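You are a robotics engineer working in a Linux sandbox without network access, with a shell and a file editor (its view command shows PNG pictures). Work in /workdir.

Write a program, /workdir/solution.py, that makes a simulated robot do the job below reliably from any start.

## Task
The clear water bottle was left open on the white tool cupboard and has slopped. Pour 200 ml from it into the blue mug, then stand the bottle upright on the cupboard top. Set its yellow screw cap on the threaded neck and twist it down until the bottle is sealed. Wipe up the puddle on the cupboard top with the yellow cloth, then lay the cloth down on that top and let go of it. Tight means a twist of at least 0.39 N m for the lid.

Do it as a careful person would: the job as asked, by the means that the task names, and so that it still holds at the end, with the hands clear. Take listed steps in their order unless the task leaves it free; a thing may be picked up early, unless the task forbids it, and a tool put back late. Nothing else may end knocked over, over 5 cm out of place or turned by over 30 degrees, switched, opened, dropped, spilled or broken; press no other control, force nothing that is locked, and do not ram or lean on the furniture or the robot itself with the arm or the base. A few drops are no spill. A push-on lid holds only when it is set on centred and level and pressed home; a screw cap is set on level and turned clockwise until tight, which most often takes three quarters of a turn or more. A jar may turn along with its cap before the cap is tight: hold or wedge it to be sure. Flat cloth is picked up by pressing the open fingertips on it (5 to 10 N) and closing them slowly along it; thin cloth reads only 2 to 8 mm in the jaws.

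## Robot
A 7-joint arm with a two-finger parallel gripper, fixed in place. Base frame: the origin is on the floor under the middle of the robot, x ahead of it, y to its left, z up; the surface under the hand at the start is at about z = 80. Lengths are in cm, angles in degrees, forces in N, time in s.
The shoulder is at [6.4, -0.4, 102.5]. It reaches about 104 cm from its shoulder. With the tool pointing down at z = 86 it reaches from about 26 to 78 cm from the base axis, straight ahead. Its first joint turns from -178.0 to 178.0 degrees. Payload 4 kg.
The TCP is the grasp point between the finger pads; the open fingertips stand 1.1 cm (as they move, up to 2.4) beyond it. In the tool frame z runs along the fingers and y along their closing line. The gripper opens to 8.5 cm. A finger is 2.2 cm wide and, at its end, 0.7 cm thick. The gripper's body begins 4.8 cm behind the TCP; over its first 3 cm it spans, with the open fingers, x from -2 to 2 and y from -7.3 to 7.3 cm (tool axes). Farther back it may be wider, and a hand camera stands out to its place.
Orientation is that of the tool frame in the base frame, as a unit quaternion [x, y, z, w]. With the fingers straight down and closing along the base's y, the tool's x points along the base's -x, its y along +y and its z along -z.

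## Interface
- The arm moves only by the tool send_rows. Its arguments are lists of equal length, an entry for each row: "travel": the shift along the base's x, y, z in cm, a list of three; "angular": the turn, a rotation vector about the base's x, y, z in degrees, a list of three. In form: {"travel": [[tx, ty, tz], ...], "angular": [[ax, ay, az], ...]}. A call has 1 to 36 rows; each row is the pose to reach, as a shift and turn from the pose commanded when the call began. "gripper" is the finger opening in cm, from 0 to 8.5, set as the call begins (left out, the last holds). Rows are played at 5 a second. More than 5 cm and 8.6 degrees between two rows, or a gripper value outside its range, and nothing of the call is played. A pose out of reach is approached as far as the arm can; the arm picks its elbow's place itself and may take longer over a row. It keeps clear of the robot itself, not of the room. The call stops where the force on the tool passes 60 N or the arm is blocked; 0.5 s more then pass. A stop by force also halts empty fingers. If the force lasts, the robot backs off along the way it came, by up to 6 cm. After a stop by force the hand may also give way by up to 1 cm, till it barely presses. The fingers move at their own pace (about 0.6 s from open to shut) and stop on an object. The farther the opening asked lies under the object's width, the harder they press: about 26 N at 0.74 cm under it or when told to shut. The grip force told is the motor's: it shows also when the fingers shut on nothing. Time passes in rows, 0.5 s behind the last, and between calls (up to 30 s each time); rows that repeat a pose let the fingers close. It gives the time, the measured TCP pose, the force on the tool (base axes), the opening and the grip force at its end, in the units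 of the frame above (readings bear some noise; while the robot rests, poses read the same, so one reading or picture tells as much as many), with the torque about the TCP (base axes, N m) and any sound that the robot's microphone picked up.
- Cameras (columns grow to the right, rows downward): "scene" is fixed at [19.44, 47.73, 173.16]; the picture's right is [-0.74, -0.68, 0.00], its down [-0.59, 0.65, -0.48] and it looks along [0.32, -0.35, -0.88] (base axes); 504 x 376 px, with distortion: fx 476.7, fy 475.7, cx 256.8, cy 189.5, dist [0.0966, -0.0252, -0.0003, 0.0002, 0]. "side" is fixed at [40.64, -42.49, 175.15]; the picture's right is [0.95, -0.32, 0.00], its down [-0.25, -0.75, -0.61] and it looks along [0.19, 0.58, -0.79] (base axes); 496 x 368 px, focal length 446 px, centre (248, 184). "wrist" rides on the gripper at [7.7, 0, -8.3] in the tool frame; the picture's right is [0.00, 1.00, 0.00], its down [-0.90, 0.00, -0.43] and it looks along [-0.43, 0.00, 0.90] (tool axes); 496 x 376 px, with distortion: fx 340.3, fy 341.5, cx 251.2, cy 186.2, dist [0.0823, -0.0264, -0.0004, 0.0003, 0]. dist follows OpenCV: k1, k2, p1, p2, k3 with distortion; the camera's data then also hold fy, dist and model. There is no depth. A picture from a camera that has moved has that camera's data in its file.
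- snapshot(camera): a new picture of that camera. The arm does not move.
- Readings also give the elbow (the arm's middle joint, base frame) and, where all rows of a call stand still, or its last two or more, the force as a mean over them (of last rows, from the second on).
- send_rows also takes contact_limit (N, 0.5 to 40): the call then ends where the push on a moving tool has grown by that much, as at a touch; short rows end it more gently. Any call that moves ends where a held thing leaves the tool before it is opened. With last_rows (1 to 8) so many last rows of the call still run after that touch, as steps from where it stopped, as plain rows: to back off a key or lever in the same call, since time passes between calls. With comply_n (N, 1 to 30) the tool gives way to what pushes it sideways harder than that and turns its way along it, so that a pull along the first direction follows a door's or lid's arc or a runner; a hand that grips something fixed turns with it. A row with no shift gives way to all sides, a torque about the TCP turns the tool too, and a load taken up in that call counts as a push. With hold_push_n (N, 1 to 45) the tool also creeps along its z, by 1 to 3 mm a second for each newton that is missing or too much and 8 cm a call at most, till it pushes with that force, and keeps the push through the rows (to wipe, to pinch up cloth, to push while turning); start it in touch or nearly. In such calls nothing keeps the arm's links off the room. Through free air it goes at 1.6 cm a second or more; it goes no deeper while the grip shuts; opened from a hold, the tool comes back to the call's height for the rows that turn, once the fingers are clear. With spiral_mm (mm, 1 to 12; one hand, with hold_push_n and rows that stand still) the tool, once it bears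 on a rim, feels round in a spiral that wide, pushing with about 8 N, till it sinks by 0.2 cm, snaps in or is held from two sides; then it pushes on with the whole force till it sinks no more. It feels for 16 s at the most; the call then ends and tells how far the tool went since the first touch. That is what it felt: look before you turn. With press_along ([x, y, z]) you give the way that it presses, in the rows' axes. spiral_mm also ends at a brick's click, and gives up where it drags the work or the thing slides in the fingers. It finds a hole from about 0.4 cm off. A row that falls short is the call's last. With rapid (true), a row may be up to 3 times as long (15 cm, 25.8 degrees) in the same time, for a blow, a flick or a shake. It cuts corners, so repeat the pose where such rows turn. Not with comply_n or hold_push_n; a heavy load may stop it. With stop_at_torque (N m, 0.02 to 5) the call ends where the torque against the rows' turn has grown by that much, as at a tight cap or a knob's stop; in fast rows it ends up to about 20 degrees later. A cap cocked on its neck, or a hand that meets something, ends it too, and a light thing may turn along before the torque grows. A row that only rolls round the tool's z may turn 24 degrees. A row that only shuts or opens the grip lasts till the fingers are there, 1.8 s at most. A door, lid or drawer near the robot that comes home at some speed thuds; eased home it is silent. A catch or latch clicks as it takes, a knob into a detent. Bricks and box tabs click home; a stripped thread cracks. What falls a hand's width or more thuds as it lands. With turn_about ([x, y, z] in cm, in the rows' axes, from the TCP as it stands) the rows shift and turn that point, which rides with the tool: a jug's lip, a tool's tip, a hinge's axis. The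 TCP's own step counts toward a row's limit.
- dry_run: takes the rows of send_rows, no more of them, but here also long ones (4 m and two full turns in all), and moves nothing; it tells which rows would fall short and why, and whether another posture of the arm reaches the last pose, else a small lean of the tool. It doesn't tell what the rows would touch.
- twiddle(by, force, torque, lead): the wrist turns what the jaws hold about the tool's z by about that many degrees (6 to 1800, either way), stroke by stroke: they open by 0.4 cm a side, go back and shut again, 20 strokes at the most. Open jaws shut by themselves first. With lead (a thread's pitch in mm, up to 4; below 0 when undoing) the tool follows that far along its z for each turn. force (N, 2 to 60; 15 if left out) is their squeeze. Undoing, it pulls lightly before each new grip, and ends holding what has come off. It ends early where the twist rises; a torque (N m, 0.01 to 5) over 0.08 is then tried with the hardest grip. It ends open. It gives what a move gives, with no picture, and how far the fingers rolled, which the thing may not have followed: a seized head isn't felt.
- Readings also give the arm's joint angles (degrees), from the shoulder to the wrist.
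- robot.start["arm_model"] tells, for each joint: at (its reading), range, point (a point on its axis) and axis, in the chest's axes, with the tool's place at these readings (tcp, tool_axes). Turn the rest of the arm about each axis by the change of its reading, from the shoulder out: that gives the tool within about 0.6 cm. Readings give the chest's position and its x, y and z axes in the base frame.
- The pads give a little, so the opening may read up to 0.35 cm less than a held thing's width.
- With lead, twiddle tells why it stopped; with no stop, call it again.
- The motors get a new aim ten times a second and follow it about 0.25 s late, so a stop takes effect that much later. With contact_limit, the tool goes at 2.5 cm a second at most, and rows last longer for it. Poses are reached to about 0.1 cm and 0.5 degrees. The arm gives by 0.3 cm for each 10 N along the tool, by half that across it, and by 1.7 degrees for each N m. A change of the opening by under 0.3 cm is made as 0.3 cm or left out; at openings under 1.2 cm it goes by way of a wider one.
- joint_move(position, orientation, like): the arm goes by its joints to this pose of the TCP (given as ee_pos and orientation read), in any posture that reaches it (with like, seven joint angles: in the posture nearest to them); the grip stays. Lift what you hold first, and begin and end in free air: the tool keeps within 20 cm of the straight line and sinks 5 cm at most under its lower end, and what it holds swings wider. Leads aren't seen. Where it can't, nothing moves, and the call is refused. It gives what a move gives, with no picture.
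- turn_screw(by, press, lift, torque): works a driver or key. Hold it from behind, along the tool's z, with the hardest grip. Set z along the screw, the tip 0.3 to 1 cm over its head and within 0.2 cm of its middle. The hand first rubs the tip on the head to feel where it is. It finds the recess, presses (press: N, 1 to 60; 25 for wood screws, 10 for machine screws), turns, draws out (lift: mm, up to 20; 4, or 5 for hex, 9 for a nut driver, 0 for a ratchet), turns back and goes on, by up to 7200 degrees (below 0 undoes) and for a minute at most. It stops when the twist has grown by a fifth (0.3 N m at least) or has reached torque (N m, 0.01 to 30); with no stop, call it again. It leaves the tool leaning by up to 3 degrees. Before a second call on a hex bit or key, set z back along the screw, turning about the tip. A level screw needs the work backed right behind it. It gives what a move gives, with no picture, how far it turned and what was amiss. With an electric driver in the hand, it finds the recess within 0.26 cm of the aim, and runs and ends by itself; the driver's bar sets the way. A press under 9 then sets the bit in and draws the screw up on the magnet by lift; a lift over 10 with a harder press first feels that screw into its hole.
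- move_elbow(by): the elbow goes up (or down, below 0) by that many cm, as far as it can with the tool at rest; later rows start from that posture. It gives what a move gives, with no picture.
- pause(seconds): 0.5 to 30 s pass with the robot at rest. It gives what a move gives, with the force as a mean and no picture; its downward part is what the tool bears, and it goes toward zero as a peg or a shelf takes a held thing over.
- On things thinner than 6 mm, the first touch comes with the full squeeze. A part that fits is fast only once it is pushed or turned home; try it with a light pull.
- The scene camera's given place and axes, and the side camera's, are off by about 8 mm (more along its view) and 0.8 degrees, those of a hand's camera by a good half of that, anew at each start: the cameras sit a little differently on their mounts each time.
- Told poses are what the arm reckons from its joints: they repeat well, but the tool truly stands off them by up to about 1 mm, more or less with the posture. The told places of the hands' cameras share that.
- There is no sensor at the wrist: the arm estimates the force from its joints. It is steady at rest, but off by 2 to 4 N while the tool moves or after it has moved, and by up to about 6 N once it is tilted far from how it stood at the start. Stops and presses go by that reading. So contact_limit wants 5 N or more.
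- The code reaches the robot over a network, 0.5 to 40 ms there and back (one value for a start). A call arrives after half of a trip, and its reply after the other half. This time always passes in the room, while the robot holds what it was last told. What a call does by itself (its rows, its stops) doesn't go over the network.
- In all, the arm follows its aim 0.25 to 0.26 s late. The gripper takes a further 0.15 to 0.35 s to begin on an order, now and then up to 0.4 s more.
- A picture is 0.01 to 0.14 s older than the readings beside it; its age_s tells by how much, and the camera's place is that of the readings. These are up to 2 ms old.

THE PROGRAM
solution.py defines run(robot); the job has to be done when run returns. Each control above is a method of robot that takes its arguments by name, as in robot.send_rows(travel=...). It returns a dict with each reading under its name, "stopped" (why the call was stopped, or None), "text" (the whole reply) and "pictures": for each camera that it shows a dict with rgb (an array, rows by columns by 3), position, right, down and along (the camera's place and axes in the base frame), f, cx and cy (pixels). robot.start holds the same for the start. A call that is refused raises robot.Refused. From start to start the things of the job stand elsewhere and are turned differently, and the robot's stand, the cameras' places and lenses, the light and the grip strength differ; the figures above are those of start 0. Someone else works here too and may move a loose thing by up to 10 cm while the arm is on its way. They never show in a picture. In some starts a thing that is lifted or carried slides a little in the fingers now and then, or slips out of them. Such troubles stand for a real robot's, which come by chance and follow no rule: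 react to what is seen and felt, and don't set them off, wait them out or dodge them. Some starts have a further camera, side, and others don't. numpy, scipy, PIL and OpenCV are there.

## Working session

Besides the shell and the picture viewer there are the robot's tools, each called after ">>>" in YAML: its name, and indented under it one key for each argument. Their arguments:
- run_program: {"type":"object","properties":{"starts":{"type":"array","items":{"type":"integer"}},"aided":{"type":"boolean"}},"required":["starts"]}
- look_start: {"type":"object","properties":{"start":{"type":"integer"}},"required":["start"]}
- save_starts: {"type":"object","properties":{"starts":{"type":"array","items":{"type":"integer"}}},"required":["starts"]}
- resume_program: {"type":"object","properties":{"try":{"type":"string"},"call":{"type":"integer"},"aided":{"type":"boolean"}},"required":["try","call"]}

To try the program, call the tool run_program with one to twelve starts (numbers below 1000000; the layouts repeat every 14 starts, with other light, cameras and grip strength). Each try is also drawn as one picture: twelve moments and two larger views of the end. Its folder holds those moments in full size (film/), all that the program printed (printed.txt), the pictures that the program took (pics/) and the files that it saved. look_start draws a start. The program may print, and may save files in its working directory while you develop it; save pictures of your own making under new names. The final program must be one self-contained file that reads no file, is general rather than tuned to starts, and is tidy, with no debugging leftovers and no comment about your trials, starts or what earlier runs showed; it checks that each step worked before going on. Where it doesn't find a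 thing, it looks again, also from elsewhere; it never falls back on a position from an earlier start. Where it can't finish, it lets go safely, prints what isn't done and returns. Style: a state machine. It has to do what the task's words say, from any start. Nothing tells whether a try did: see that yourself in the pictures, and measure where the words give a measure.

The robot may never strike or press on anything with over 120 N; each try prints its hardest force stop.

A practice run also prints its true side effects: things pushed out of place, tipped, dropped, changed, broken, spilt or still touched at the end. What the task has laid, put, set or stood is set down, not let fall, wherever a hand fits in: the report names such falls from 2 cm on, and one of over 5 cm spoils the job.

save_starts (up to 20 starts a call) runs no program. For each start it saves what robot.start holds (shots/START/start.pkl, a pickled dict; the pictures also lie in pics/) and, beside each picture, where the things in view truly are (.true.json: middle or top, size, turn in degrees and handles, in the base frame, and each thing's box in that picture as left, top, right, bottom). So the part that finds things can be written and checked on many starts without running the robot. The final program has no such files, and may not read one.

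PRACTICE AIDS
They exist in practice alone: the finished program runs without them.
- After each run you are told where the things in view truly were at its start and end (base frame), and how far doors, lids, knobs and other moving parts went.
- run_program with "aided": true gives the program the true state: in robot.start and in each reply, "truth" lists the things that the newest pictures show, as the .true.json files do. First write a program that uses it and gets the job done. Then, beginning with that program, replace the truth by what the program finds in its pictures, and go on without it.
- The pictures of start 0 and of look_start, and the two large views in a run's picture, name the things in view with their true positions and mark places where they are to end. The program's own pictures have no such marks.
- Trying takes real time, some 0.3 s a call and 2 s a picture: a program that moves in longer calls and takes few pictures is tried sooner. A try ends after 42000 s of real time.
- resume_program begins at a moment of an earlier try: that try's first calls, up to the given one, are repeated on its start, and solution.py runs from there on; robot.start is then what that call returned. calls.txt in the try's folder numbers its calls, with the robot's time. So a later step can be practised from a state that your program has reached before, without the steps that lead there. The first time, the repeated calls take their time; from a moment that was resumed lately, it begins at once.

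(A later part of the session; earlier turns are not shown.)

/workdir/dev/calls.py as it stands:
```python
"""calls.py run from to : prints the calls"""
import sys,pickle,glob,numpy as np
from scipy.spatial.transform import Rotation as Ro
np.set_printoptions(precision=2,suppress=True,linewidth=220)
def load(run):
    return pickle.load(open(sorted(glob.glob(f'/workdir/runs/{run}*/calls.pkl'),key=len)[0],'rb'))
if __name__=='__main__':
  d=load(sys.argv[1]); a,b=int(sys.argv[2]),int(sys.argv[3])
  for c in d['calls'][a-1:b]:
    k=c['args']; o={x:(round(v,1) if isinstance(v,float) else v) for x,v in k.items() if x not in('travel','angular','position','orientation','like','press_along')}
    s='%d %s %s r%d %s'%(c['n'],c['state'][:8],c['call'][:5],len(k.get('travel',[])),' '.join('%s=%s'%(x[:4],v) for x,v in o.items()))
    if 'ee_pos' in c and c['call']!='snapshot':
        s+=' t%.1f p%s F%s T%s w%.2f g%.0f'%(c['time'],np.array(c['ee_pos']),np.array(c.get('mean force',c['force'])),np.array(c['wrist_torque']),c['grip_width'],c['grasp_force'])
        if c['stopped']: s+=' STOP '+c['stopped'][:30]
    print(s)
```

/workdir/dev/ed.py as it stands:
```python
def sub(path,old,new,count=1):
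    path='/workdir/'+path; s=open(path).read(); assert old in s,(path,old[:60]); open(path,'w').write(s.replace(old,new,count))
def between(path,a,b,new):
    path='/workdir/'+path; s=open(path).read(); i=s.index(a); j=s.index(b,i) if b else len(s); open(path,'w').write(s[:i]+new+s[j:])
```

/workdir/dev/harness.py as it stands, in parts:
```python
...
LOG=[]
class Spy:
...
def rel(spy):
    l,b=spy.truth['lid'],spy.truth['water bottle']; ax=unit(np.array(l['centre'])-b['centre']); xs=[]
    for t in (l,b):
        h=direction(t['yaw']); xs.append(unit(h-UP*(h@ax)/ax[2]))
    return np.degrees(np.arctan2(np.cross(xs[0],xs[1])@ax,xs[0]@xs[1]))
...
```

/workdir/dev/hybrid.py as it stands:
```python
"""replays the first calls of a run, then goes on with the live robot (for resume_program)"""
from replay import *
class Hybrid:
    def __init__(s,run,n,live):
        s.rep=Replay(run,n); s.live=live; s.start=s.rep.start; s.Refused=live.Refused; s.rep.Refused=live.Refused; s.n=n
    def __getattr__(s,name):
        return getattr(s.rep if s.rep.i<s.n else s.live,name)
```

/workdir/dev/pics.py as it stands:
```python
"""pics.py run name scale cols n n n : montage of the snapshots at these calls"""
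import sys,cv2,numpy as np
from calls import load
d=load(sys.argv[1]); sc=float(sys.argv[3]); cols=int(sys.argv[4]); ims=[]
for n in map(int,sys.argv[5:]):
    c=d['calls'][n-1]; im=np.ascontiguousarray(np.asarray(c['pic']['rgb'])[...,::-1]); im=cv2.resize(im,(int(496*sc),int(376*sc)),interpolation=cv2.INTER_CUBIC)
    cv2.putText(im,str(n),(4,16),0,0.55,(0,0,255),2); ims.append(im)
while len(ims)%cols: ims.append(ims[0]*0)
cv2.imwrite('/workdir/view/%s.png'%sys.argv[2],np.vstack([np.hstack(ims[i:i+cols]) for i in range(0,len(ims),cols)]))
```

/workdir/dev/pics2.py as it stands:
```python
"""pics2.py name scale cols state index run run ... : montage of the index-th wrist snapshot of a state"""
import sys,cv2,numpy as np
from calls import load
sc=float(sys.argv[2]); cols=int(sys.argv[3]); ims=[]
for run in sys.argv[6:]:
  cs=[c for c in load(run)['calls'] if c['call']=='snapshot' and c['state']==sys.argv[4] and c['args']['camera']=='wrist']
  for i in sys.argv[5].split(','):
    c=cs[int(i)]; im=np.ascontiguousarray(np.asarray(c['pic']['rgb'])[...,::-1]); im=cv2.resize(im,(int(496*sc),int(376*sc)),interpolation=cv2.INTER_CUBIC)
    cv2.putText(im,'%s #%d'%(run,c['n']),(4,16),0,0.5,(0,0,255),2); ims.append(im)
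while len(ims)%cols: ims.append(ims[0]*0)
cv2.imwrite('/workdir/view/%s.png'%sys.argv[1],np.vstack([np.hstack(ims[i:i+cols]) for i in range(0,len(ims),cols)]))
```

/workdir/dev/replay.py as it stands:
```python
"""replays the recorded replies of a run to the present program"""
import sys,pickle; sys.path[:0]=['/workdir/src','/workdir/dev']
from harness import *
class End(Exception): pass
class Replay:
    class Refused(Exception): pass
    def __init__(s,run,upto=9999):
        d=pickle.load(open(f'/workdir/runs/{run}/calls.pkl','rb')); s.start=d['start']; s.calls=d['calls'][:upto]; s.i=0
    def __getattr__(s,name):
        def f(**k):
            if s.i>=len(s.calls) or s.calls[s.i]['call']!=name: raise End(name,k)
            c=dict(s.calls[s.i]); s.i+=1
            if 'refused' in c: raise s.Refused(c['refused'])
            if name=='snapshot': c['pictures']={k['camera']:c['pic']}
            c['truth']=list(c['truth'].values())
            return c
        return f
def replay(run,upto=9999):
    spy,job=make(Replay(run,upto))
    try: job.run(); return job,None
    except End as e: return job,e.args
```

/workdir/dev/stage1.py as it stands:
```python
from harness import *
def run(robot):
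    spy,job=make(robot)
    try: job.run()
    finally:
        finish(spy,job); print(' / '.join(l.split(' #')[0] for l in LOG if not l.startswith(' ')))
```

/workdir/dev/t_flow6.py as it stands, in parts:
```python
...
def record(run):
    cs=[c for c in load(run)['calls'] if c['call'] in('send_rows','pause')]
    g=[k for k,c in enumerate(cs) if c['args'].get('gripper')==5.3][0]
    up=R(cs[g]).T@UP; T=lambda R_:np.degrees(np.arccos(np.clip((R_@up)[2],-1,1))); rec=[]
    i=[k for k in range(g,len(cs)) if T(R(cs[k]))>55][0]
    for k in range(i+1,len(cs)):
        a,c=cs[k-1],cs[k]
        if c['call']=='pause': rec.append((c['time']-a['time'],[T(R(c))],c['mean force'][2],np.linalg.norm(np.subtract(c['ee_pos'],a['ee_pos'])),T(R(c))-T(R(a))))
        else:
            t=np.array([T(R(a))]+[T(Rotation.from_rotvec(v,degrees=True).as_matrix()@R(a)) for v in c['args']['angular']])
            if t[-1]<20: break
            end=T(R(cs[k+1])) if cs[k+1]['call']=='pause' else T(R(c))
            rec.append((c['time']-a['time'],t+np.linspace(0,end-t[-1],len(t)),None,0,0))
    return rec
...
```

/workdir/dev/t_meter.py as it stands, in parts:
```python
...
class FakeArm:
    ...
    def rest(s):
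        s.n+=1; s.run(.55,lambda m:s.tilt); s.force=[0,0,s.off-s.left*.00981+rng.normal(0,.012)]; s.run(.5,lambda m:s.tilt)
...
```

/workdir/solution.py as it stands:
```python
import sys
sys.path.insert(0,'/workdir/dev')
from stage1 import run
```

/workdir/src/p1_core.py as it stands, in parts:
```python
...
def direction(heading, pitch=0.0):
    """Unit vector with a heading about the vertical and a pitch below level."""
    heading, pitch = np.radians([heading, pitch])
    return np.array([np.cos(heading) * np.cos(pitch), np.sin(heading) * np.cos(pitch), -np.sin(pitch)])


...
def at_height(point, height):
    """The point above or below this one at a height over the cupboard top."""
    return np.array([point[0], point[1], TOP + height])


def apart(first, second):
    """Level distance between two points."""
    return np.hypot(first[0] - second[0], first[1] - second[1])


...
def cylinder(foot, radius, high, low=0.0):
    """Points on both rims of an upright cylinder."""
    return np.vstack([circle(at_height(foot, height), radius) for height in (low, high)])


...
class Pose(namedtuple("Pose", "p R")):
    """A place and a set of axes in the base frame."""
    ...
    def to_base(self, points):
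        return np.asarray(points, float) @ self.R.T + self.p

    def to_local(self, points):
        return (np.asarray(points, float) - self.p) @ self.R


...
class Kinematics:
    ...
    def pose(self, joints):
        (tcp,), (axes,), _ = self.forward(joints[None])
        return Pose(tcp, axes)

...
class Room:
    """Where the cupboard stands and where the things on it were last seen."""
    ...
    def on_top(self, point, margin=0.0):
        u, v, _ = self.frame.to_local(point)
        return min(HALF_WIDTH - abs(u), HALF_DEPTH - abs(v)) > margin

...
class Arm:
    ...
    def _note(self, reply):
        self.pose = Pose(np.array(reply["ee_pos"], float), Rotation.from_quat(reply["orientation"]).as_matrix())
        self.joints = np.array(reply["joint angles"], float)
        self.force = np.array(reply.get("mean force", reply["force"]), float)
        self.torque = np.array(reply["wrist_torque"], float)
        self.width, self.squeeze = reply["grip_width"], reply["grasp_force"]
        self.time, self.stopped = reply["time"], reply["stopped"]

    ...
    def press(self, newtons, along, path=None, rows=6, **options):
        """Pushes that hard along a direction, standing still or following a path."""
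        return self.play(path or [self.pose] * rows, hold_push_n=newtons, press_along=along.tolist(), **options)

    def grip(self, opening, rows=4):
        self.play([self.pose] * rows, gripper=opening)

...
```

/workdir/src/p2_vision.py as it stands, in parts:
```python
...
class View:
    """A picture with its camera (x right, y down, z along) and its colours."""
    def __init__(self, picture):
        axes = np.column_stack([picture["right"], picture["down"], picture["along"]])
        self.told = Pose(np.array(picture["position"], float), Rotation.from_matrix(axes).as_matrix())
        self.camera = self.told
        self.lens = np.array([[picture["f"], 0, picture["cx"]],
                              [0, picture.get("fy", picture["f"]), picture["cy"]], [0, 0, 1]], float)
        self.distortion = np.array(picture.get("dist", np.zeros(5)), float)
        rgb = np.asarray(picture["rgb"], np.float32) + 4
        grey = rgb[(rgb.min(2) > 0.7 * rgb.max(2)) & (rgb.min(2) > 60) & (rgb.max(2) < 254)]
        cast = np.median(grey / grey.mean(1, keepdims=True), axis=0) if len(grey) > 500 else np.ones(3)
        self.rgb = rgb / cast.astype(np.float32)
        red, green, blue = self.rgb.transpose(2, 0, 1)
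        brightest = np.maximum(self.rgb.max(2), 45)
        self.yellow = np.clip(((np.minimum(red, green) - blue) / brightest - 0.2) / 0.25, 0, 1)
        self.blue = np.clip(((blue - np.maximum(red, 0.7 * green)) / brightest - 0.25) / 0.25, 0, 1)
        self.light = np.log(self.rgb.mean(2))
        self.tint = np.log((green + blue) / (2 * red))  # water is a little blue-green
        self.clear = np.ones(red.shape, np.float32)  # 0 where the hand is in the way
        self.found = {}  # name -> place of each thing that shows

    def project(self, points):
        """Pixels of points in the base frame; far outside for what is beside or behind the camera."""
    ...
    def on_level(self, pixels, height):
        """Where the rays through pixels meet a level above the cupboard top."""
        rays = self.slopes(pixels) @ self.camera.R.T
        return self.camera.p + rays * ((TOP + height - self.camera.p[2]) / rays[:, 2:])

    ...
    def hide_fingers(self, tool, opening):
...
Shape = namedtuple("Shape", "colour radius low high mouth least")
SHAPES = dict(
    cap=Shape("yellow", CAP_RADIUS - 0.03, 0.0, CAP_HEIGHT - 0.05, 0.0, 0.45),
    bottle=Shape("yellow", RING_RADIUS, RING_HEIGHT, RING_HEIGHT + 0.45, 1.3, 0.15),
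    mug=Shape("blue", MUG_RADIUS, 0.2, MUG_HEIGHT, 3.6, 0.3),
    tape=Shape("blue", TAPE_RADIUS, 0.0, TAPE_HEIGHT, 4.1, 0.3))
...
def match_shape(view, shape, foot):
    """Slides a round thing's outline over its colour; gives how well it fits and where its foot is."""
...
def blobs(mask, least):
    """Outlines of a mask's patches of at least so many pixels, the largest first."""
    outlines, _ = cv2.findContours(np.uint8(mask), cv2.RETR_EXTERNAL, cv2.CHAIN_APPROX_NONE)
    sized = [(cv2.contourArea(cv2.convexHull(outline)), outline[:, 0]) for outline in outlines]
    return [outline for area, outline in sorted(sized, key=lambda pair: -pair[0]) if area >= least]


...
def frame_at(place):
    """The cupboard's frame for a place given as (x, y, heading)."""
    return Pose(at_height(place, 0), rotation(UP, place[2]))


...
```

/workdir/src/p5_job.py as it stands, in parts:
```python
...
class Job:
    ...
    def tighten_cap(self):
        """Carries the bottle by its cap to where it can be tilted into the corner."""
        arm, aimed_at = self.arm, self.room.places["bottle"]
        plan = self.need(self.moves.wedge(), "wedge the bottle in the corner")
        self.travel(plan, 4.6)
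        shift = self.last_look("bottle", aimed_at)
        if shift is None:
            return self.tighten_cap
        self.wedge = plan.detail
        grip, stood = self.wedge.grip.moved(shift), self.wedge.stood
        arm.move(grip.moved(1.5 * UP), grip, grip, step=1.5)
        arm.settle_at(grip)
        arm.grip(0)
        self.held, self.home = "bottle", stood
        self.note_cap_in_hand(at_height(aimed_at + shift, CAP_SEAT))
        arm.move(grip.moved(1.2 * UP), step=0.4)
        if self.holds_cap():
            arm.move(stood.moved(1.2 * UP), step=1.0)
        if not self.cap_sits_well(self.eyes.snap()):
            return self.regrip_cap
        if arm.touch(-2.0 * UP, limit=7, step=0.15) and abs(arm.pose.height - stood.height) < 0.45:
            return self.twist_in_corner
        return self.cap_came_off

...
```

View /workdir/view/a.png

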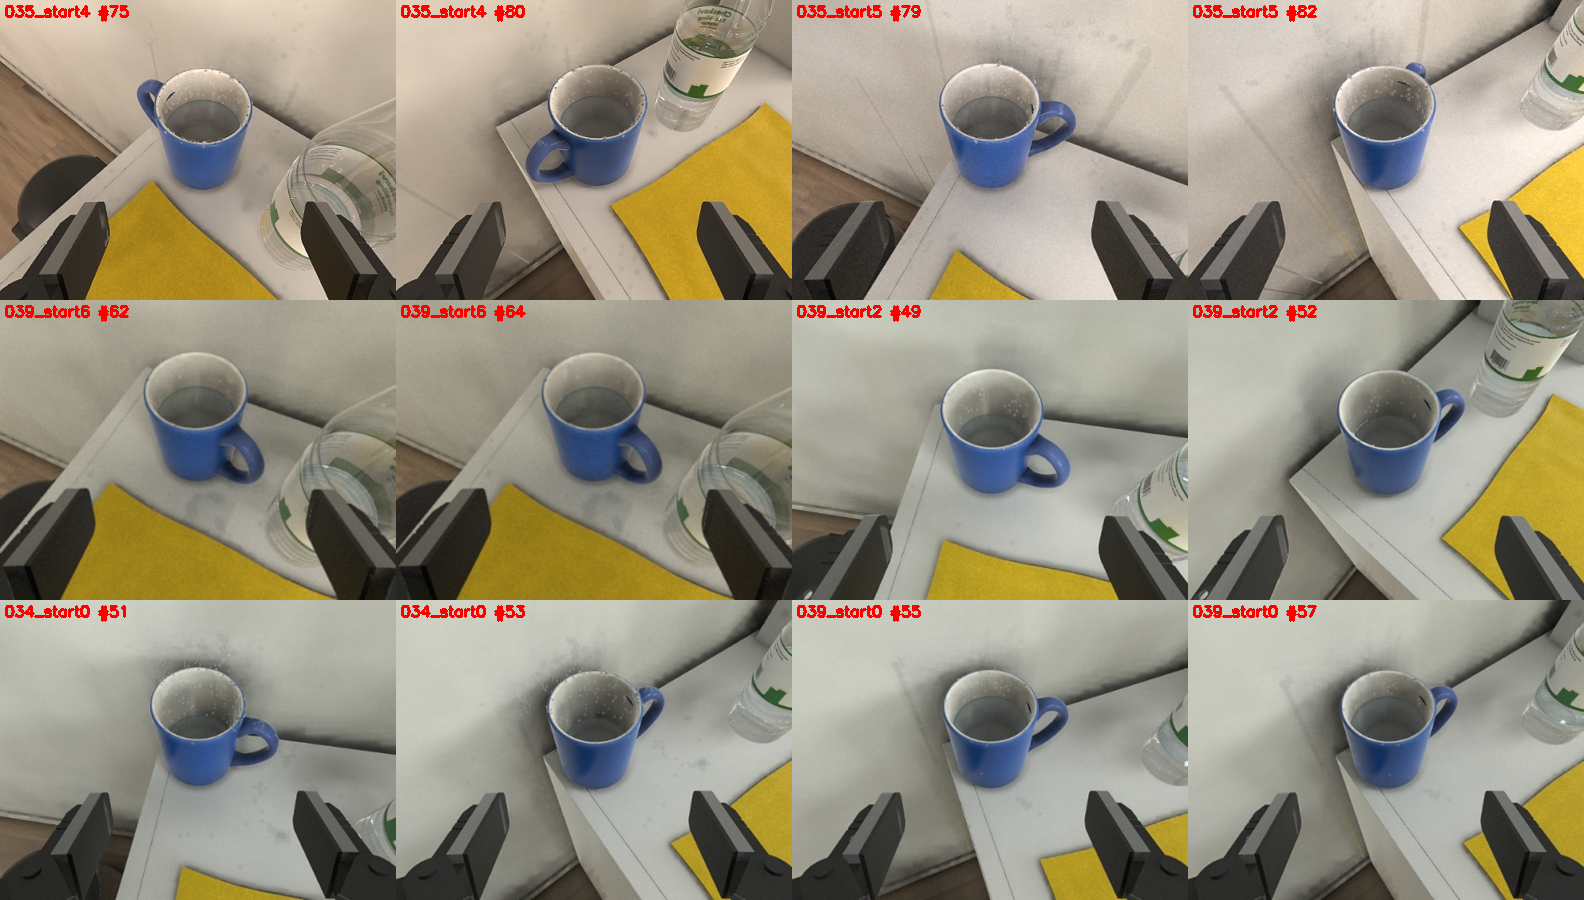

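```bash
cd /workdir; python3 dev/calls.py 039_start3 1 18 | cut -c1-70; python3 dev/calls.py 039_start2 128 148| cut -c1-130; python3 dev/pics2.py a 0.7 4 survey 0,1,2,3 039_start3;  python3 dev/pics2.py b 0.7 4 survey 0,1,2 039_start6; python3 dev/pics.py 039_start6 c 0.7 4 60; python3 dev/pics.py 039_start2 d 0.7 4 129 133 135 146; python3 - <<'EOF'
import cv2,numpy as np
a,b,c,d=[cv2.imread('/workdir/view/%s.png'%n) for n in 'abcd']; w=a.shape[1]//4; b[:,3*w:]=c[:,:w]
cv2.imwrite('/workdir/view/a.png',np.vstack([a,b,d]))
EOF
```

```text
1 survey joint r0  t9.4 p[ 39.87  26.56 123.86] F[ 0.5 -0.4  0.5] T[0.
2 survey snaps r0 came=wrist
3 survey joint r0  t12.1 p[ 46.91   5.76 111.57] F[0.4 0.8 0.4] T[ 0.2
4 survey snaps r0 came=wrist
5 survey joint r0  t15.6 p[ 37.28  32.51 116.4 ] F[-0.1 -0.6  0.5] T[0
6 survey snaps r0 came=wrist
7 survey joint r0  t19.0 p[ 40.49  18.05 123.7 ] F[0.3 0.3 0.1] T[ 0.1
8 survey snaps r0 came=wrist
9 survey joint r0  t21.8 p[ 41.7   -2.54 123.71] F[ 0.5 -0.7  0.9] T[-
10 survey snaps r0 came=wrist
11 survey joint r0  t26.7 p[ 42.45  10.14 117.43] F[-0.4 -0.3  1.6] T[
12 survey joint r0  t31.2 p[ 40.77  32.86 123.74] F[ 2.2 -1.1 -1.1] T[
13 survey snaps r0 came=wrist
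14 survey joint r0  t36.5 p[ 37.26  13.67 117.12] F[-0.1 -1.5  0.5] T[
15 survey joint r0  t41.3 p[ 34.25   9.59 123.75] F[-1.8 -1.3 -1.3] T[
16 survey snaps r0 came=wrist
17 survey snaps r0 came=scene
18 survey snaps r0 came=side
128 tighten_ joint r0  t206.9 p[ 72.43  20.76 105.  ] F[ 1.6  0.5 -0.1] T[-0.15 -0.26 -0.38] w4.64 g0
129 tighten_ snaps r0 came=wrist
130 tighten_ send_ r8  t209.3 p[ 80.1   22.02 102.54] F[1.3 1.2 1.7] T[-0.17 -0.16 -0.1 ] w4.64 g0
131 tighten_ send_ r4 grip=0 t211.0 p[ 80.13  22.06 102.54] F[0.29 0.48 2.48] T[-0.01 -0.13 -0.31] w3.13 g35
132 tighten_ snaps r0 came=wrist
133 tighten_ send_ r4  t212.4 p[ 80.06  22.01 103.75] F[-0.8  1.8 -3.8] T[-0.18 -0.47 -0.42] w3.13 g34
134 tighten_ send_ r5  t213.9 p[ 83.7   23.86 103.81] F[-0.7  0.6 -2.9] T[-0.05 -0.28 -0.35] w3.13 g35
135 tighten_ snaps r0 came=wrist
136 regrip_c send_ r6 cont=6.0 t215.7 p[ 83.69  23.77 102.53] F[0.1 0.7 1.5] T[-0.12 -0.11 -0.26] w3.13 g35
137 regrip_c send_ r4 grip=4.8 t217.4 p[ 83.68  23.75 102.38] F[-0.41  0.47  2.63] T[ 0.08 -0.3  -0.45] w4.85 g0
138 regrip_c send_ r6  t219.2 p[ 75.92  22.48 104.85] F[ 0.3 -0.4  3.4] T[ 0.06 -0.17 -0.22] w4.85 g0
139 regrip_c snaps r0 came=wrist
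140 tighten_ joint r0  t221.3 p[ 75.41  22.3  103.64] F[-0.1  1.4  2.3] T[-0.08 -0.09 -0.48] w4.85 g0
141 tighten_ snaps r0 came=wrist
142 tighten_ send_ r8  t223.7 p[ 83.61  23.69 102.53] F[-0.4  0.3  0.6] T[ 0.12 -0.37 -0.38] w4.85 g0
143 tighten_ send_ r4 grip=0 t225.4 p[ 83.6   23.7  102.53] F[-0.49  0.42  0.68] T[ 0.12 -0.38 -0.4 ] w3.13 g35
144 tighten_ snaps r0 came=wrist
145 tighten_ send_ r3  t226.6 p[ 83.52  23.65 103.67] F[ 0.2 -0.5 -0.8] T[ 0.08  0.03 -0.33] w3.13 g35
146 tighten_ send_ r3  t228.4 p[ 86.39  23.3  103.75] F[-0.8  2.5 -0.2] T[-0.29 -0.32 -0.5 ] w3.13 g34
147 tighten_ snaps r0 came=wrist
148 tighten_ send_ r14 cont=7 t232.0 p[ 86.42  23.32 102.51] F[1.1 1.9 2. ] T[-0.13 -0.1  -0.57] w3.13 g35 STOP stopped in row 14:Traceback (most recent call last):
  File "/workdir/dev/pics.py", line 6, in <module>
    c=d['calls'][n-1]; im=np.ascontiguousarray(np.asarray(c['pic']['rgb'])[...,::-1]); im=cv2.resize(im,(int(496*sc),int(376*sc)),interpolation=cv2.INTER_CUBIC)
                                                          ~^^^^^^^
KeyError: 'pic'
[ WARN:0@0.025] global loadsave.cpp:275 findDecoder imread_('/workdir/view/d.png'): can't open/read file: check file path/integrity
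Traceback (most recent call last):
  File "<stdin>", line 3, in <module>
ValueError: all the input arrays must have same number of dimensions, but the array at index 0 has 3 dimension(s) and the array at index 2 has 2 dimension(s)
```

```bash
cd /workdir; python3 dev/pics.py 039_start2 d 0.7 4 132 135 144 147; python3 - <<'EOF'
import cv2,numpy as np
a,b,c,d=[cv2.imread('/workdir/view/%s.png'%n) for n in 'abcd']; w=a.shape[1]//4; b[:,3*w:]=c[:,:w]
cv2.imwrite('/workdir/view/a.png',np.vstack([a,b,d]))
EOF
python3 - <<'EOF'
import sys; sys.path.insert(0,'/workdir/dev')
from replay import *
job,e=replay('039_start3',18); print([list(v.found) for v in job.eyes.views])
job,e=replay('039_start6',60); print([list(v.found) for v in job.eyes.views])
EOF
```

```text
[[], ['cap', 'mug', 'cloth', 'puddle'], ['tape', 'cap', 'puddle'], ['cap', 'mug', 'puddle'], ['cap', 'mug', 'puddle'], ['tape', 'cap', 'puddle'], ['cap', 'puddle'], ['bottle', 'cloth']]
[[], ['cap', 'mug', 'bottle', 'puddle'], ['cap', 'puddle'], ['cap', 'bottle', 'puddle'], ['cap', 'cloth', 'puddle'], ['bottle'], [], [], [], [], [], [], [], [], [], [], [], [], ['bottle', 'tape']]
```

View /workdir/view/a.png

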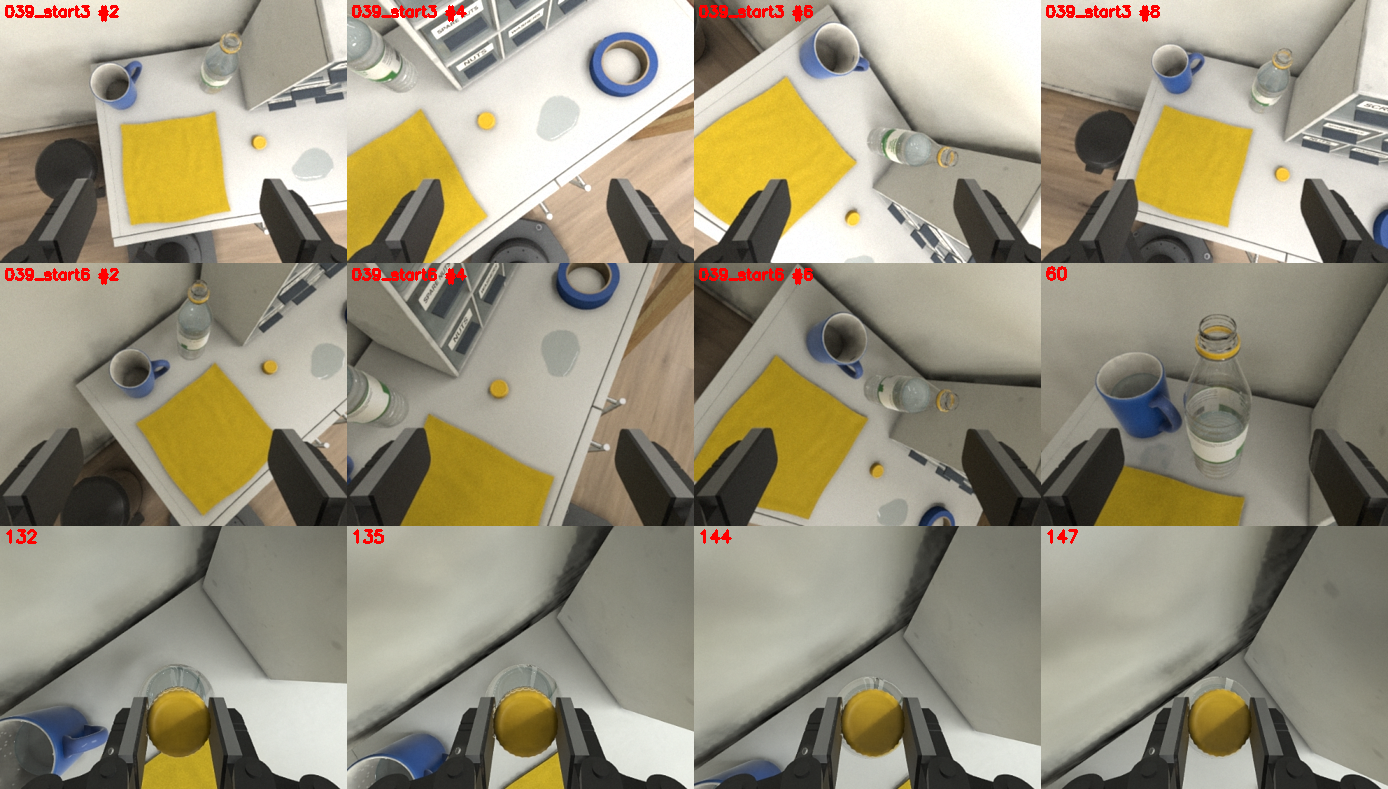

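```bash
cd /workdir; cat > dev/t_fits.py <<'EOF'
"""fits of the true things in all recorded hand pictures"""
import sys,glob,os; sys.path[:0]=['/workdir/dev','/workdir/src']
from p5_job import *; from calls import load
import pickle
def samples():
    if os.path.exists('/tmp/samples.pkl'): return pickle.load(open('/tmp/samples.pkl','rb'))
    S=[]
    for d in sorted(glob.glob('/workdir/runs/03[5-9]_*/calls.pkl')+glob.glob('/workdir/runs/04*/calls.pkl')):
        run=d.split('/')[-2]; D=pickle.load(open(d,'rb'))
        for c in D['calls']:
            if c['call']=='snapshot' and c['args']['camera']=='wrist' and c['state'] in('survey','check_mug','stand_bottle','take_bottle') and c['ee'][2]>7 and c['truth']:
                S.append((run,c['n'],c['state'],c['pic'],c['ee'],c['truth']))
    pickle.dump(S,open('/tmp/samples.pkl','wb')); return S
NAMES={'bottle':'water bottle','cap':'lid','mug':'mug','tape':'masking tape'}
def view_of(pic,ee):
    v=View(pic); v.hide_fingers(Pose(np.array(ee[0]),Rotation.from_quat(ee[1]).as_matrix()),ee[2]); return v
def true_foot(truth,name):
    t=truth.get(NAMES[name])
    if t: return at_height(np.array(t['centre'])-(1.9*direction(t['yaw']) if name=='mug' else 0),0)
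if __name__=='__main__':
  out={}
  for run,n,state,pic,ee,truth in samples():
    v=view_of(pic,ee)
    for name in sys.argv[1:]:
        foot=true_foot(truth,name)
        if foot is None: continue
        s=SHAPES[name]; px=v.project(cylinder(foot,s.radius+.3,s.high,s.low))
        if (px>5).all() and (px<[490,370]).all() and (v.clear[px[:,1].astype(int),px[:,0].astype(int)]>0).all():
            fit,p=match_shape(v,s,foot); out.setdefault((name,run),[]).append('%d:%.2f(%.1f)'%(n,fit,apart(p,foot)))
  for k in sorted(out): print(*k,' '.join(out[k][:9]))
EOF
python3 dev/t_fits.py bottle mug
```

```text
Traceback (most recent call last):
  File "/workdir/dev/t_fits.py", line 22, in <module>
    for run,n,state,pic,ee,truth in samples():
                                    ~~~~~~~^^
  File "/workdir/dev/t_fits.py", line 9, in samples
    run=d.split('/')[-2]; D=pickle.load(open(d,'rb'))
                            ~~~~~~~~~~~^^^^^^^^^^^^^^
EOFError: Ran out of input
```

```bash
cd /workdir; find runs -name calls.pkl -size -2k -print -delete; python3 dev/t_fits.py bottle mug
```

```text
Traceback (most recent call last):
  File "/workdir/dev/t_fits.py", line 22, in <module>
    for run,n,state,pic,ee,truth in samples():
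                                    ~~~~~~~^^
  File "/workdir/dev/t_fits.py", line 9, in samples
    run=d.split('/')[-2]; D=pickle.load(open(d,'rb'))
                            ~~~~~~~~~~~^^^^^^^^^^^^^^
EOFError: Ran out of input
```

```bash
cd /workdir; python3 - <<'EOF'
import glob,pickle,os
for d in sorted(glob.glob('/workdir/runs/03[0-9]_*/calls.pkl')):
    try: pickle.load(open(d,'rb'))
    except Exception as e: print('bad',d,os.path.getsize(d)); os.remove(d)
EOF
df -h /workdir | tail -1; python3 dev/t_fits.py bottle mug
```

```text
bad /workdir/runs/036_start3/calls.pkl 568225
/dev/vda        252G  2.1G   80G   3% /
bottle 035_start3 2:0.12(0.3) 8:0.15(0.3) 13:0.08(0.2) 16:0.24(0.4) 21:0.38(0.4) 74:0.43(0.5)
bottle 035_start4 2:0.28(0.2) 6:0.31(0.2) 17:0.41(0.3) 73:0.44(0.2)
bottle 035_start5 2:0.24(0.2) 6:0.30(0.1) 18:0.48(0.1) 75:0.50(0.1)
bottle 038_start0 2:0.22(0.4) 6:0.28(0.5) 14:0.39(0.5) 51:0.42(0.4)
bottle 038_start3 2:0.09(0.3) 8:0.15(0.3) 13:0.38(0.4) 50:0.41(0.4) 65:0.41(0.4) 80:0.40(0.6) 95:0.38(0.3)
bottle 039_start0 2:0.21(0.4) 6:0.30(0.5) 14:0.39(0.5) 53:0.42(0.4)
bottle 039_start2 2:0.28(0.1) 10:0.43(0.5) 44:0.46(0.6)
bottle 039_start3 2:0.10(0.3) 8:0.15(0.3) 13:0.09(0.2) 16:0.23(0.4) 22:0.37(0.4) 56:0.39(0.4)
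bottle 039_start6 2:0.28(1.4) 6:0.35(0.8) 17:0.51(1.2) 60:0.53(1.2)
mug 035_start3 2:0.37(0.6) 6:0.39(0.7) 8:0.60(0.5) 76:0.57(0.4) 78:0.55(0.4) 82:0.19(0.3)
mug 035_start4 2:0.58(0.2) 6:0.48(0.2) 75:0.63(0.2) 80:0.60(0.2) 84:0.23(0.2)
mug 035_start5 2:0.71(0.3) 79:0.70(0.1) 82:0.63(0.2) 86:0.28(0.4)
mug 038_start0 2:0.68(0.2) 53:0.61(0.3) 55:0.58(0.3)
mug 038_start3 2:0.37(0.6) 6:0.39(0.7) 8:0.60(0.5) 97:0.58(0.4) 99:0.57(0.4)
mug 039_start0 2:0.68(0.2) 55:0.61(0.3) 57:0.58(0.3)
mug 039_start2 2:0.62(0.2) 6:0.55(0.3) 49:0.67(0.7) 52:0.55(0.4)
mug 039_start3 2:0.37(0.6) 6:0.39(0.7) 8:0.60(0.5) 58:0.58(0.4) 60:0.56(0.4)
mug 039_start6 2:0.32(1.5) 6:0.27(1.3) 62:0.73(0.8) 64:0.73(0.7)
```

```bash
cd /workdir; cat > /tmp/e.py <<'EOF'
import sys; sys.path.insert(0,'/workdir/dev')
from ed import *
sub('src/p2_vision.py',"""        self.yellow = np.clip(((np.minimum(red, green) - blue) / brightest - 0.2) / 0.25, 0, 1)
""","""        yellowness = (np.minimum(red, green) - blue) / brightest
        self.yellow = np.clip((yellowness - 0.2) / 0.25, 0, 1)
        self.pale_yellow = np.clip((yellowness - 0.11) / 0.2, 0, 1)  # thin things blur into what is behind them
""")
sub('src/p2_vision.py','bottle=Shape("yellow"','bottle=Shape("pale_yellow"')
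EOF
python3 /tmp/e.py; python3 dev/t_fits.py bottle tape cap; cat > dev/t_false.py <<'EOF'
"""best false fits of every shape over all samples"""
from t_fits import *
import p3_eyes
F={n:[] for n in SHAPES}; M={n:[] for n in SHAPES}
for run,n,state,pic,ee,truth in samples():
    v=view_of(pic,ee); t=truth['tool cupboard top']; room=Room(); room.frame=frame_at([*t['top'][:2],t['yaw']])
    for name,shape in SHAPES.items():
        foot=true_foot(truth,name); hit=0
        for outline in blobs(getattr(v,shape.colour)*v.clear>0.4,25)[:8]:
            guess=v.on_level((outline.min(0)+outline.max(0))/2,(shape.low+shape.high)/2)[0]
            width=np.ptp(outline,axis=0).max()*v.camera.to_local(guess)[2]/v.lens[0,0]
            if 0.6<width/(2*shape.radius)<2.2 and room.on_top(guess,-4):
                fit,p=match_shape(v,shape,guess)
                if foot is None or apart(p,foot)>2.5: F[name].append((round(float(fit),2),run,n))
                else: hit=max(hit,fit)
        if foot is not None:
            px=v.project(cylinder(foot,shape.radius+.6,shape.high,shape.low))
            if (px>5).all() and (px<[490,370]).all() and (v.clear[px[:,1].astype(int),px[:,0].astype(int)]>0).all(): M[name].append((round(float(hit),2),run,n))
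for n in F: print(n,'false',sorted(F[n])[::-1][:5],'\n   weakest',sorted(M[n])[:5])
EOF
python3 dev/t_false.py
```

```text
bottle 035_start3 2:0.33(0.3) 8:0.38(0.4) 13:0.30(0.2) 16:0.41(0.4) 21:0.53(0.4) 74:0.55(0.4)
bottle 035_start4 2:0.46(0.2) 6:0.48(0.2) 17:0.53(0.3) 73:0.55(0.2)
bottle 035_start5 2:0.46(0.2) 6:0.52(0.1) 18:0.61(0.1) 75:0.62(0.1)
bottle 038_start0 2:0.39(0.4) 6:0.42(0.6) 14:0.51(0.4) 51:0.56(0.3)
bottle 038_start3 2:0.32(0.3) 8:0.38(0.4) 13:0.54(0.4) 50:0.58(0.3) 65:0.58(0.4) 80:0.55(0.6) 95:0.53(0.4)
bottle 039_start0 2:0.38(0.4) 6:0.44(0.6) 14:0.52(0.4) 53:0.56(0.4)
bottle 039_start2 2:0.49(0.1) 10:0.60(0.5) 44:0.62(0.5)
bottle 039_start3 2:0.34(0.3) 8:0.37(0.3) 13:0.30(0.2) 16:0.40(0.5) 22:0.51(0.4) 56:0.52(0.4)
bottle 039_start6 2:0.52(1.3) 6:0.56(0.7) 17:0.57(1.2) 60:0.56(1.2)
cap 035_start3 2:0.68(0.2) 4:0.77(0.3) 6:0.68(0.2) 8:0.72(0.1) 10:0.72(0.2) 13:0.66(0.1)
cap 035_start4 2:0.78(0.2) 4:0.82(0.2) 6:0.76(0.3) 9:0.79(0.4)
cap 035_start5 4:0.83(0.2) 6:0.75(0.2) 9:0.82(0.1)
cap 038_start0 4:0.77(0.1) 6:0.69(0.6) 9:0.76(0.7)
cap 038_start3 2:0.68(0.2) 4:0.77(0.3) 6:0.68(0.2) 8:0.71(0.2)
cap 039_start0 4:0.77(0.1) 6:0.70(0.7) 9:0.76(0.7)
cap 039_start2 4:0.83(0.3) 6:0.74(0.3)
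cap 039_start3 2:0.70(0.2) 4:0.77(0.3) 6:0.68(0.2) 8:0.71(0.2) 10:0.72(0.2) 13:0.65(0.1)
cap 039_start6 2:0.74(1.1) 4:0.83(0.8) 6:0.71(0.7) 9:0.82(1.0)
tape 035_start3 4:0.81(0.2) 10:0.78(0.2)
tape 035_start4 4:0.87(0.2)
tape 035_start5 4:0.91(0.3)
tape 038_start0 4:0.79(0.8)
tape 038_start3 4:0.81(0.2)
tape 039_start0 4:0.79(0.8)
tape 039_start2 4:0.90(0.1)
tape 039_start3 4:0.81(0.3) 10:0.78(0.2)
cap false [(0.75, '039_start2', 2), (0.17, '039_start0', 55), (0.15, '038_start0', 53), (0.14, '039_start6', 6), (0.13, '038_start3', 6)] 
   weakest [(0.65, '039_start3', 13), (0.66, '035_start3', 13), (0.68, '035_start3', 2), (0.68, '035_start3', 6), (0.68, '038_start3', 2)]
bottle false [(0.24, '039_start6', 60), (0.24, '039_start6', 17), (0.13, '039_start6', 6), (0.12, '035_start5', 6), (0.11, '039_start6', 60)] 
   weakest [(0.3, '035_start3', 13), (0.3, '039_start3', 13), (0.32, '038_start3', 2), (0.33, '035_start3', 2), (0.34, '039_start3', 2)]
mug false [(0.3, '039_start3', 4), (0.3, '035_start3', 4), (0.29, '038_start3', 4), (0.28, '039_start0', 4), (0.27, '039_start3', 10)] 
   weakest [(0.19, '035_start3', 82), (0.22, '035_start4', 84), (0.26, '035_start5', 86), (0.27, '039_start6', 6), (0.32, '039_start6', 2)]
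tape false [(0.35, '039_start6', 60), (0.31, '039_start6', 64), (0.31, '039_start6', 62), (0.3, '039_start2', 49), (0.3, '035_start5', 79)] 
   weakest [(0.78, '035_start3', 10), (0.78, '039_start3', 10), (0.79, '038_start0', 4), (0.79, '039_start0', 4), (0.81, '035_start3', 4)]
```

```bash
cd /workdir; cat > dev/t_twist.py <<'EOF'
import sys; sys.path[:0]=['/workdir/dev','/workdir/src']
from p5_job import *; from calls import load
for run in sys.argv[1:]:
    o=[]; first=None
    for c in load(run)['calls']:
        if c['state']=='twist_in_corner' and c['call']=='send_rows':
            k=c['args']
            if 'press_along' in k:
                ax=np.array(k['press_along']); first=first if first is not None else prev
                o.append('%s%.0f F%.0f T%.2f d%.2f'%('P' if len(k['travel'])==12 else 'tw',k['hold_push_n'],-np.dot(c['force'],ax),-np.dot(c['wrist_torque'],ax),np.dot(np.subtract(c['ee_pos'],first),ax)))
            elif first is not None: o.append('r%d T%.2f'%(len(k['travel']),-np.dot(c['wrist_torque'],ax)))
            prev=c['ee_pos']
    print(run,' | '.join(o[:22]))
EOF
python3 dev/t_twist.py 039_start0 039_start2 039_start3 039_start6
```

```text
039_start0 P23 F22 T-0.04 d0.06 | tw23 F22 T0.33 d0.14 | tw23 F22 T0.34 d0.18 | r2 T0.08 | r2 T0.09 | r9 T-0.12 | P26 F27 T0.03 d0.18 | tw26 F27 T0.36 d0.23 | tw26 F29 T0.48 d0.29 | r2 T0.06 | r2 T-0.02 | r9 T0.06 | P29 F29 T0.15 d0.23 | tw29 F26 T0.18 d0.71 | r2 T0.04 | r2 T-0.01 | r24 T0.02 | r17 T0.17 | r5 T0.14 | r4 T0.09 | r5 T-0.03
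039_start2 P24 F22 T-0.50 d0.11 | tw24 F21 T-0.32 d0.19 | tw24 F22 T-0.25 d0.18 | r2 T-0.51 | r2 T-0.56 | r9 T-0.65 | P27 F24 T-0.69 d0.17 | tw27 F23 T-0.21 d0.29 | tw27 F26 T-0.42 d0.31 | r2 T-0.56 | r2 T-0.58 | r2 T-0.65 | r9 T-0.54 | P30 F27 T-0.40 d0.33 | tw30 F26 T-0.37 d0.47 | tw30 F27 T0.01 d0.47 | r2 T-0.64 | r2 T-0.55 | r2 T-0.64 | r9 T-0.48 | r11 T-0.42 | r17 T-0.32
039_start3 P24 F23 T-0.07 d-0.01 | tw24 F23 T0.29 d0.05 | tw24 F23 T0.36 d0.06 | r2 T-0.06 | r2 T-0.18 | r9 T-0.08 | P27 F26 T-0.13 d0.05 | tw27 F28 T0.28 d0.08 | tw27 F25 T0.15 d0.12 | r2 T-0.20 | r2 T-0.15 | r9 T-0.16 | P30 F28 T-0.11 d0.07 | tw30 F28 T0.36 d0.13 | tw30 F28 T0.12 d0.14 | r2 T-0.16 | r2 T-0.14 | r9 T-0.09 | r23 T-0.26 | r17 T-0.02 | r5 T-0.03 | r4 T-0.01
039_start6 P24 F24 T0.13 d0.01 | tw24 F22 T0.27 d0.02 | tw24 F23 T0.26 d0.03 | r2 T-0.02 | r9 T-0.01 | P27 F24 T0.01 d0.07 | tw27 F26 T0.36 d0.08 | tw27 F26 T0.40 d0.10 | r2 T0.10 | r9 T-0.00 | P30 F28 T0.08 d0.11 | tw30 F27 T0.54 d0.16 | tw30 F29 T0.50 d0.16 | r2 T0.15 | r9 T-0.07 | r19 T0.14 | r17 T0.02 | r5 T-0.03 | r4 T-0.01 | r5 T-0.11
```

```bash
cd /workdir; cat dev/exp_tw.py; ls runs | tr '\n' ' '; tail -40 runs/033_start0/printed.txt; python3 - <<'EOF'
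import sys; sys.path.insert(0,'/workdir/dev')
from calls import *
c=load('039_start3')['calls'][-1]; print(c['truth']['lid'],c['truth']['water bottle'],c['truth']['mug'])
EOF
python3 dev/calls.py 039_start3 113 120 | cut -c1-150; grep -n "11[0-9]\|12[0-9]\|13[0-9]" runs/039_start3/calls.txt | sed -n 1,3p
```

```text
from hybrid import *
def run(robot):
    spy,job=make(Hybrid('032_start0',98,robot)); arm=job.arm
    def twist(on_axis,down,squeeze):
        r0=rel(spy); print('rel0',r0)
        def rep(tag):
            job.eyes.snap(); ax=arm.pose.R@down
            print(tag,'rel %.1f'%(rel(spy)+161),'bot',spy.truth['water bottle']['yaw'],'P %.1f T %.2f w %.2f'%(-arm.force@ax,-arm.torque@ax,arm.width),'cap',arm.pose.to_local(spy.truth['lid']['centre']),'adv %.2f'%((arm.pose.p-p0)@ax))
        p0=arm.pose.p; rep('start')
        for push in (20,23,26,29,32):
            arm.press(push,arm.pose.R@down,rows=12); rep('push %d'%push)
            for i in range(2):
                ax=arm.pose.R@down
                arm.press(push,ax,arc(arm.pose,ax,18,arm.pose.to_base(on_axis),2.0)); rep('   tw')
            job.unload(arm.pose.R@down); ax=arm.pose.R@down
            arm.play(arc(arm.pose,ax,-36,arm.pose.to_base(on_axis),4.0)); rep('   back')
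    job.twist=twist; job.take_cloth=None
    try: job.run()
    finally:
        finish(spy,job); print('final rel',rel(spy)+161)
002_start0 003_start0 004_start0 005_start0 006_start0 007_start0 008_start0 009_start0 010_start0 011_start0 012_start0 013_start0 014_start0 015_start0 016_start0 017_start0 017_start1 017_start14 017_start2 017_start28 017_start3 017_start4 017_start5 017_start6 017_start7 017_start8 017_start9 018_start0 019_start0 020_start0 021_start0 022_start14 022_start3 022_start4 022_start7 023_start0 024_start0 025_start0 026_start0 027_start0 027_start1 027_start2 027_start3 028_start0 028_start1 028_start2 028_start4 028_start5 028_start6 028_start7 028_start8 029_start0 030_start0 031_start0 031_start1 031_start2 032_start0 033_start0 034_start0 034_start1 034_start2 035_start3 035_start4 035_start5 036_start3 037_start20 037_start21 037_start22 037_start23 037_start24 037_start25 037_start26 037_start27 037_start29 037_start3 037_start30 037_start31 038_start0 038_start3 039_start0 039_start2 039_start3 039_start6 rel0 -160.4155422511746
start rel 0.6 bot -138.0 P -0.4 T -0.05 w 3.12 cap [-0.    0.07  1.82] adv 0.00
push 20 rel -0.1 bot -139.0 P 17.3 T 0.02 w 3.12 cap [-0.04  0.04  1.86] adv 0.08
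   tw rel 8.8 bot -147.0 P 18.5 T 0.44 w 3.17 cap [-0.01 -0.02  1.8 ] adv 0.21
   tw rel 10.0 bot -167.0 P 17.2 T 0.20 w 3.17 cap [ 0.01 -0.03  1.77] adv 0.24
   back rel 10.0 bot -128.0 P 3.1 T -0.06 w 3.17 cap [-0.02  0.03  1.72] adv 0.17
push 23 rel 10.4 bot -128.0 P 20.0 T -0.02 w 3.17 cap [0.03 0.03 1.75] adv 0.21
   tw rel 12.6 bot -143.0 P 22.0 T 0.42 w 3.17 cap [0.02 0.   1.64] adv 0.30
   tw rel 12.7 bot -161.0 P 21.0 T 0.26 w 3.19 cap [0.1  0.01 1.68] adv 0.34
   back rel 11.9 bot -124.0 P 1.8 T -0.08 w 3.17 cap [ 0.08 -0.03  1.68] adv 0.24
push 26 rel 12.4 bot -124.0 P 22.0 T -0.04 w 3.17 cap [ 0.08 -0.03  1.67] adv 0.36
   tw rel 14.2 bot -138.0 P 26.0 T 0.47 w 3.17 cap [ 0.07 -0.02  1.64] adv 0.38
   tw rel 14.0 bot -147.0 P 23.8 T 0.46 w 3.24 cap [ 0.37 -0.01  1.47] adv 0.66
   back rel 13.8 bot -113.0 P 1.7 T -0.02 w 3.19 cap [0.33 0.05 1.47] adv 0.54
push 29 rel 12.8 bot -114.0 P 24.5 T -0.12 w 3.19 cap [0.28 0.02 1.41] adv 0.71
   tw rel 14.4 bot -115.0 P 24.1 T 0.61 w 3.17 cap [ 0.64 -0.03  1.05] adv 1.18
   tw rel 14.0 bot -117.0 P 25.2 T 0.29 w 3.24 cap [ 1.   -0.03  0.78] adv 1.57
   back rel 12.6 bot -88.0 P 1.9 T -0.20 w 3.17 cap [0.98 0.03 0.66] adv 1.48
push 32 rel 13.3 bot -88.0 P 26.9 T -0.13 w 3.17 cap [ 0.99 -0.01  0.63] adv 1.74
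   tw rel 13.3 bot -85.0 P 0.7 T -0.08 w 2.83 cap [ 1.8  -0.02 -0.14] adv 2.76
   tw rel 14.5 bot -83.0 P 4.0 T 0.10 w 2.76 cap [ 2.   -0.04  0.02] adv 3.07
   back rel 13.4 bot -53.0 P -1.6 T -0.02 w 2.69 cap [2.08 0.06 0.08] adv 2.88
Not done: wipe up the puddle, lay the cloth down.
final rel 13.999999999999972
{'name': 'lid', 'centre': [53.7, 32.9, 101.0], 'size': [3.2, 3.2, 1.3], 'yaw': 17.0, 'tilt': 0, 'foot_top_z': [100.4, 101.7]} {'name': 'water bottle', 'centre': [53.7, 32.9, 90.6], 'size': [6.4, 6.4, 21.3], 'yaw': 89.0, 'tilt': 0, 'foot_top_z': [80.0, 101.3]} {'name': 'mug', 'centre': [47.4, 46.4, 84.7], 'size': [11.6, 7.8, 9.5], 'yaw': -9.0, 'tilt': 0, 'foot_top_z': [80.0, 89.5], 'handles': [[52.7, 45.5, 85.5]]}
113 tighten_ snaps r0 came=wrist
114 tighten_ send_ r14 cont=7 t196.0 p[ 53.49  33.25 102.83] F[-0.7  0.6 -0.8] T[ 0.07 -0.19 -0.02] w3.13 g44 STOP stopped in row 13: the force o
115 twist_in send_ r17  t199.9 p[38.33 33.22 98.93] F[0.8 0.3 2.5] T[0.31 0.28 0.08] w3.13 g44
116 twist_in send_ r19 cont=12 t204.2 p[47.83 33.05 98.94] F[-0.1  1.   1.5] T[-0.03  0.11 -0.04] w3.13 g44
117 twist_in send_ r18 cont=12 t207.8 p[54.43 33.31 99.18] F[-0.7  1.2  4.3] T[ 0.07 -0.12 -0.21] w3.13 g44 STOP stopped in row 16: the force o
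118 twist_in send_ r12 hold=23.8 t210.7 p[54.43 33.46 99.19] F[-11.88  -0.15  17.86] T[-0.2  -0.05 -0.26] w3.13 g44
119 twist_in send_ r9 hold=23.8 t213.0 p[54.42 33.54 99.1 ] F[-11.8  -1.3  20.5] T[-0.39  0.01  0.05] w3.13 g44
120 twist_in send_ r9 hold=23.8 t215.3 p[54.5  33.61 99.16] F[-12.1  -1.7  19.5] T[-0.53  0.05  0.02] w3.13 g44
64:64 110.2 s joint_move
65:65 111.7 s send_rows
66:66 111.7 s snapshot
```

```bash
cd /workdir; cat > dev/exp_cal.py <<'EOF'
from harness import *
from calls import load
def run(robot):
    spy=Spy(robot); arm=Arm(spy); C=load('039_start3')['calls']
    ax=np.array(C[117]['args']['press_along']); spy.snapshot(camera='wrist')
    on=arm.pose.to_local(spy.truth['lid']['centre'])*[1,0,1]; down=arm.pose.R.T@ax; p0=arm.pose.p
    def T():
        a=[-arm.torque@ax]; arm.rest(); a.append(-arm.torque@ax); return np.mean(a)
    def turn(deg,P): arm.press(P,ax,arc(arm.pose,arm.pose.R@down,deg,arm.pose.to_base(on),1.5))
    print('rel0',rel(spy)-54); P=42
    arm.press(P,ax,rows=15); print('idle %.2f'%T())
    for step in (7,7,7,7,7,7,7,7):
        turn(step,P); a=T(); spy.snapshot(camera='wrist'); r=rel(spy)-54; y=spy.truth['water bottle']['yaw']
        o=[]
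        for i in range(3): turn(-1.2,P); o.append(T())
        print('rel %.1f bot %.0f P %.0f adv %.2f T %.2f then'%(r,y,-arm.force@ax,(arm.pose.p-p0)@ax,a),np.round(o,2),LOG[-1:])
    turn(12,P); a=T(); spy.snapshot(camera='wrist'); r=rel(spy)-54
    arm.grip(4.5); print('open: rel %.1f T %.2f -> %.2f'%(r,a,T()))
EOF
sed -i 's/from .* import run/from exp_cal import run/' solution.py
```

```text
(no output)
```

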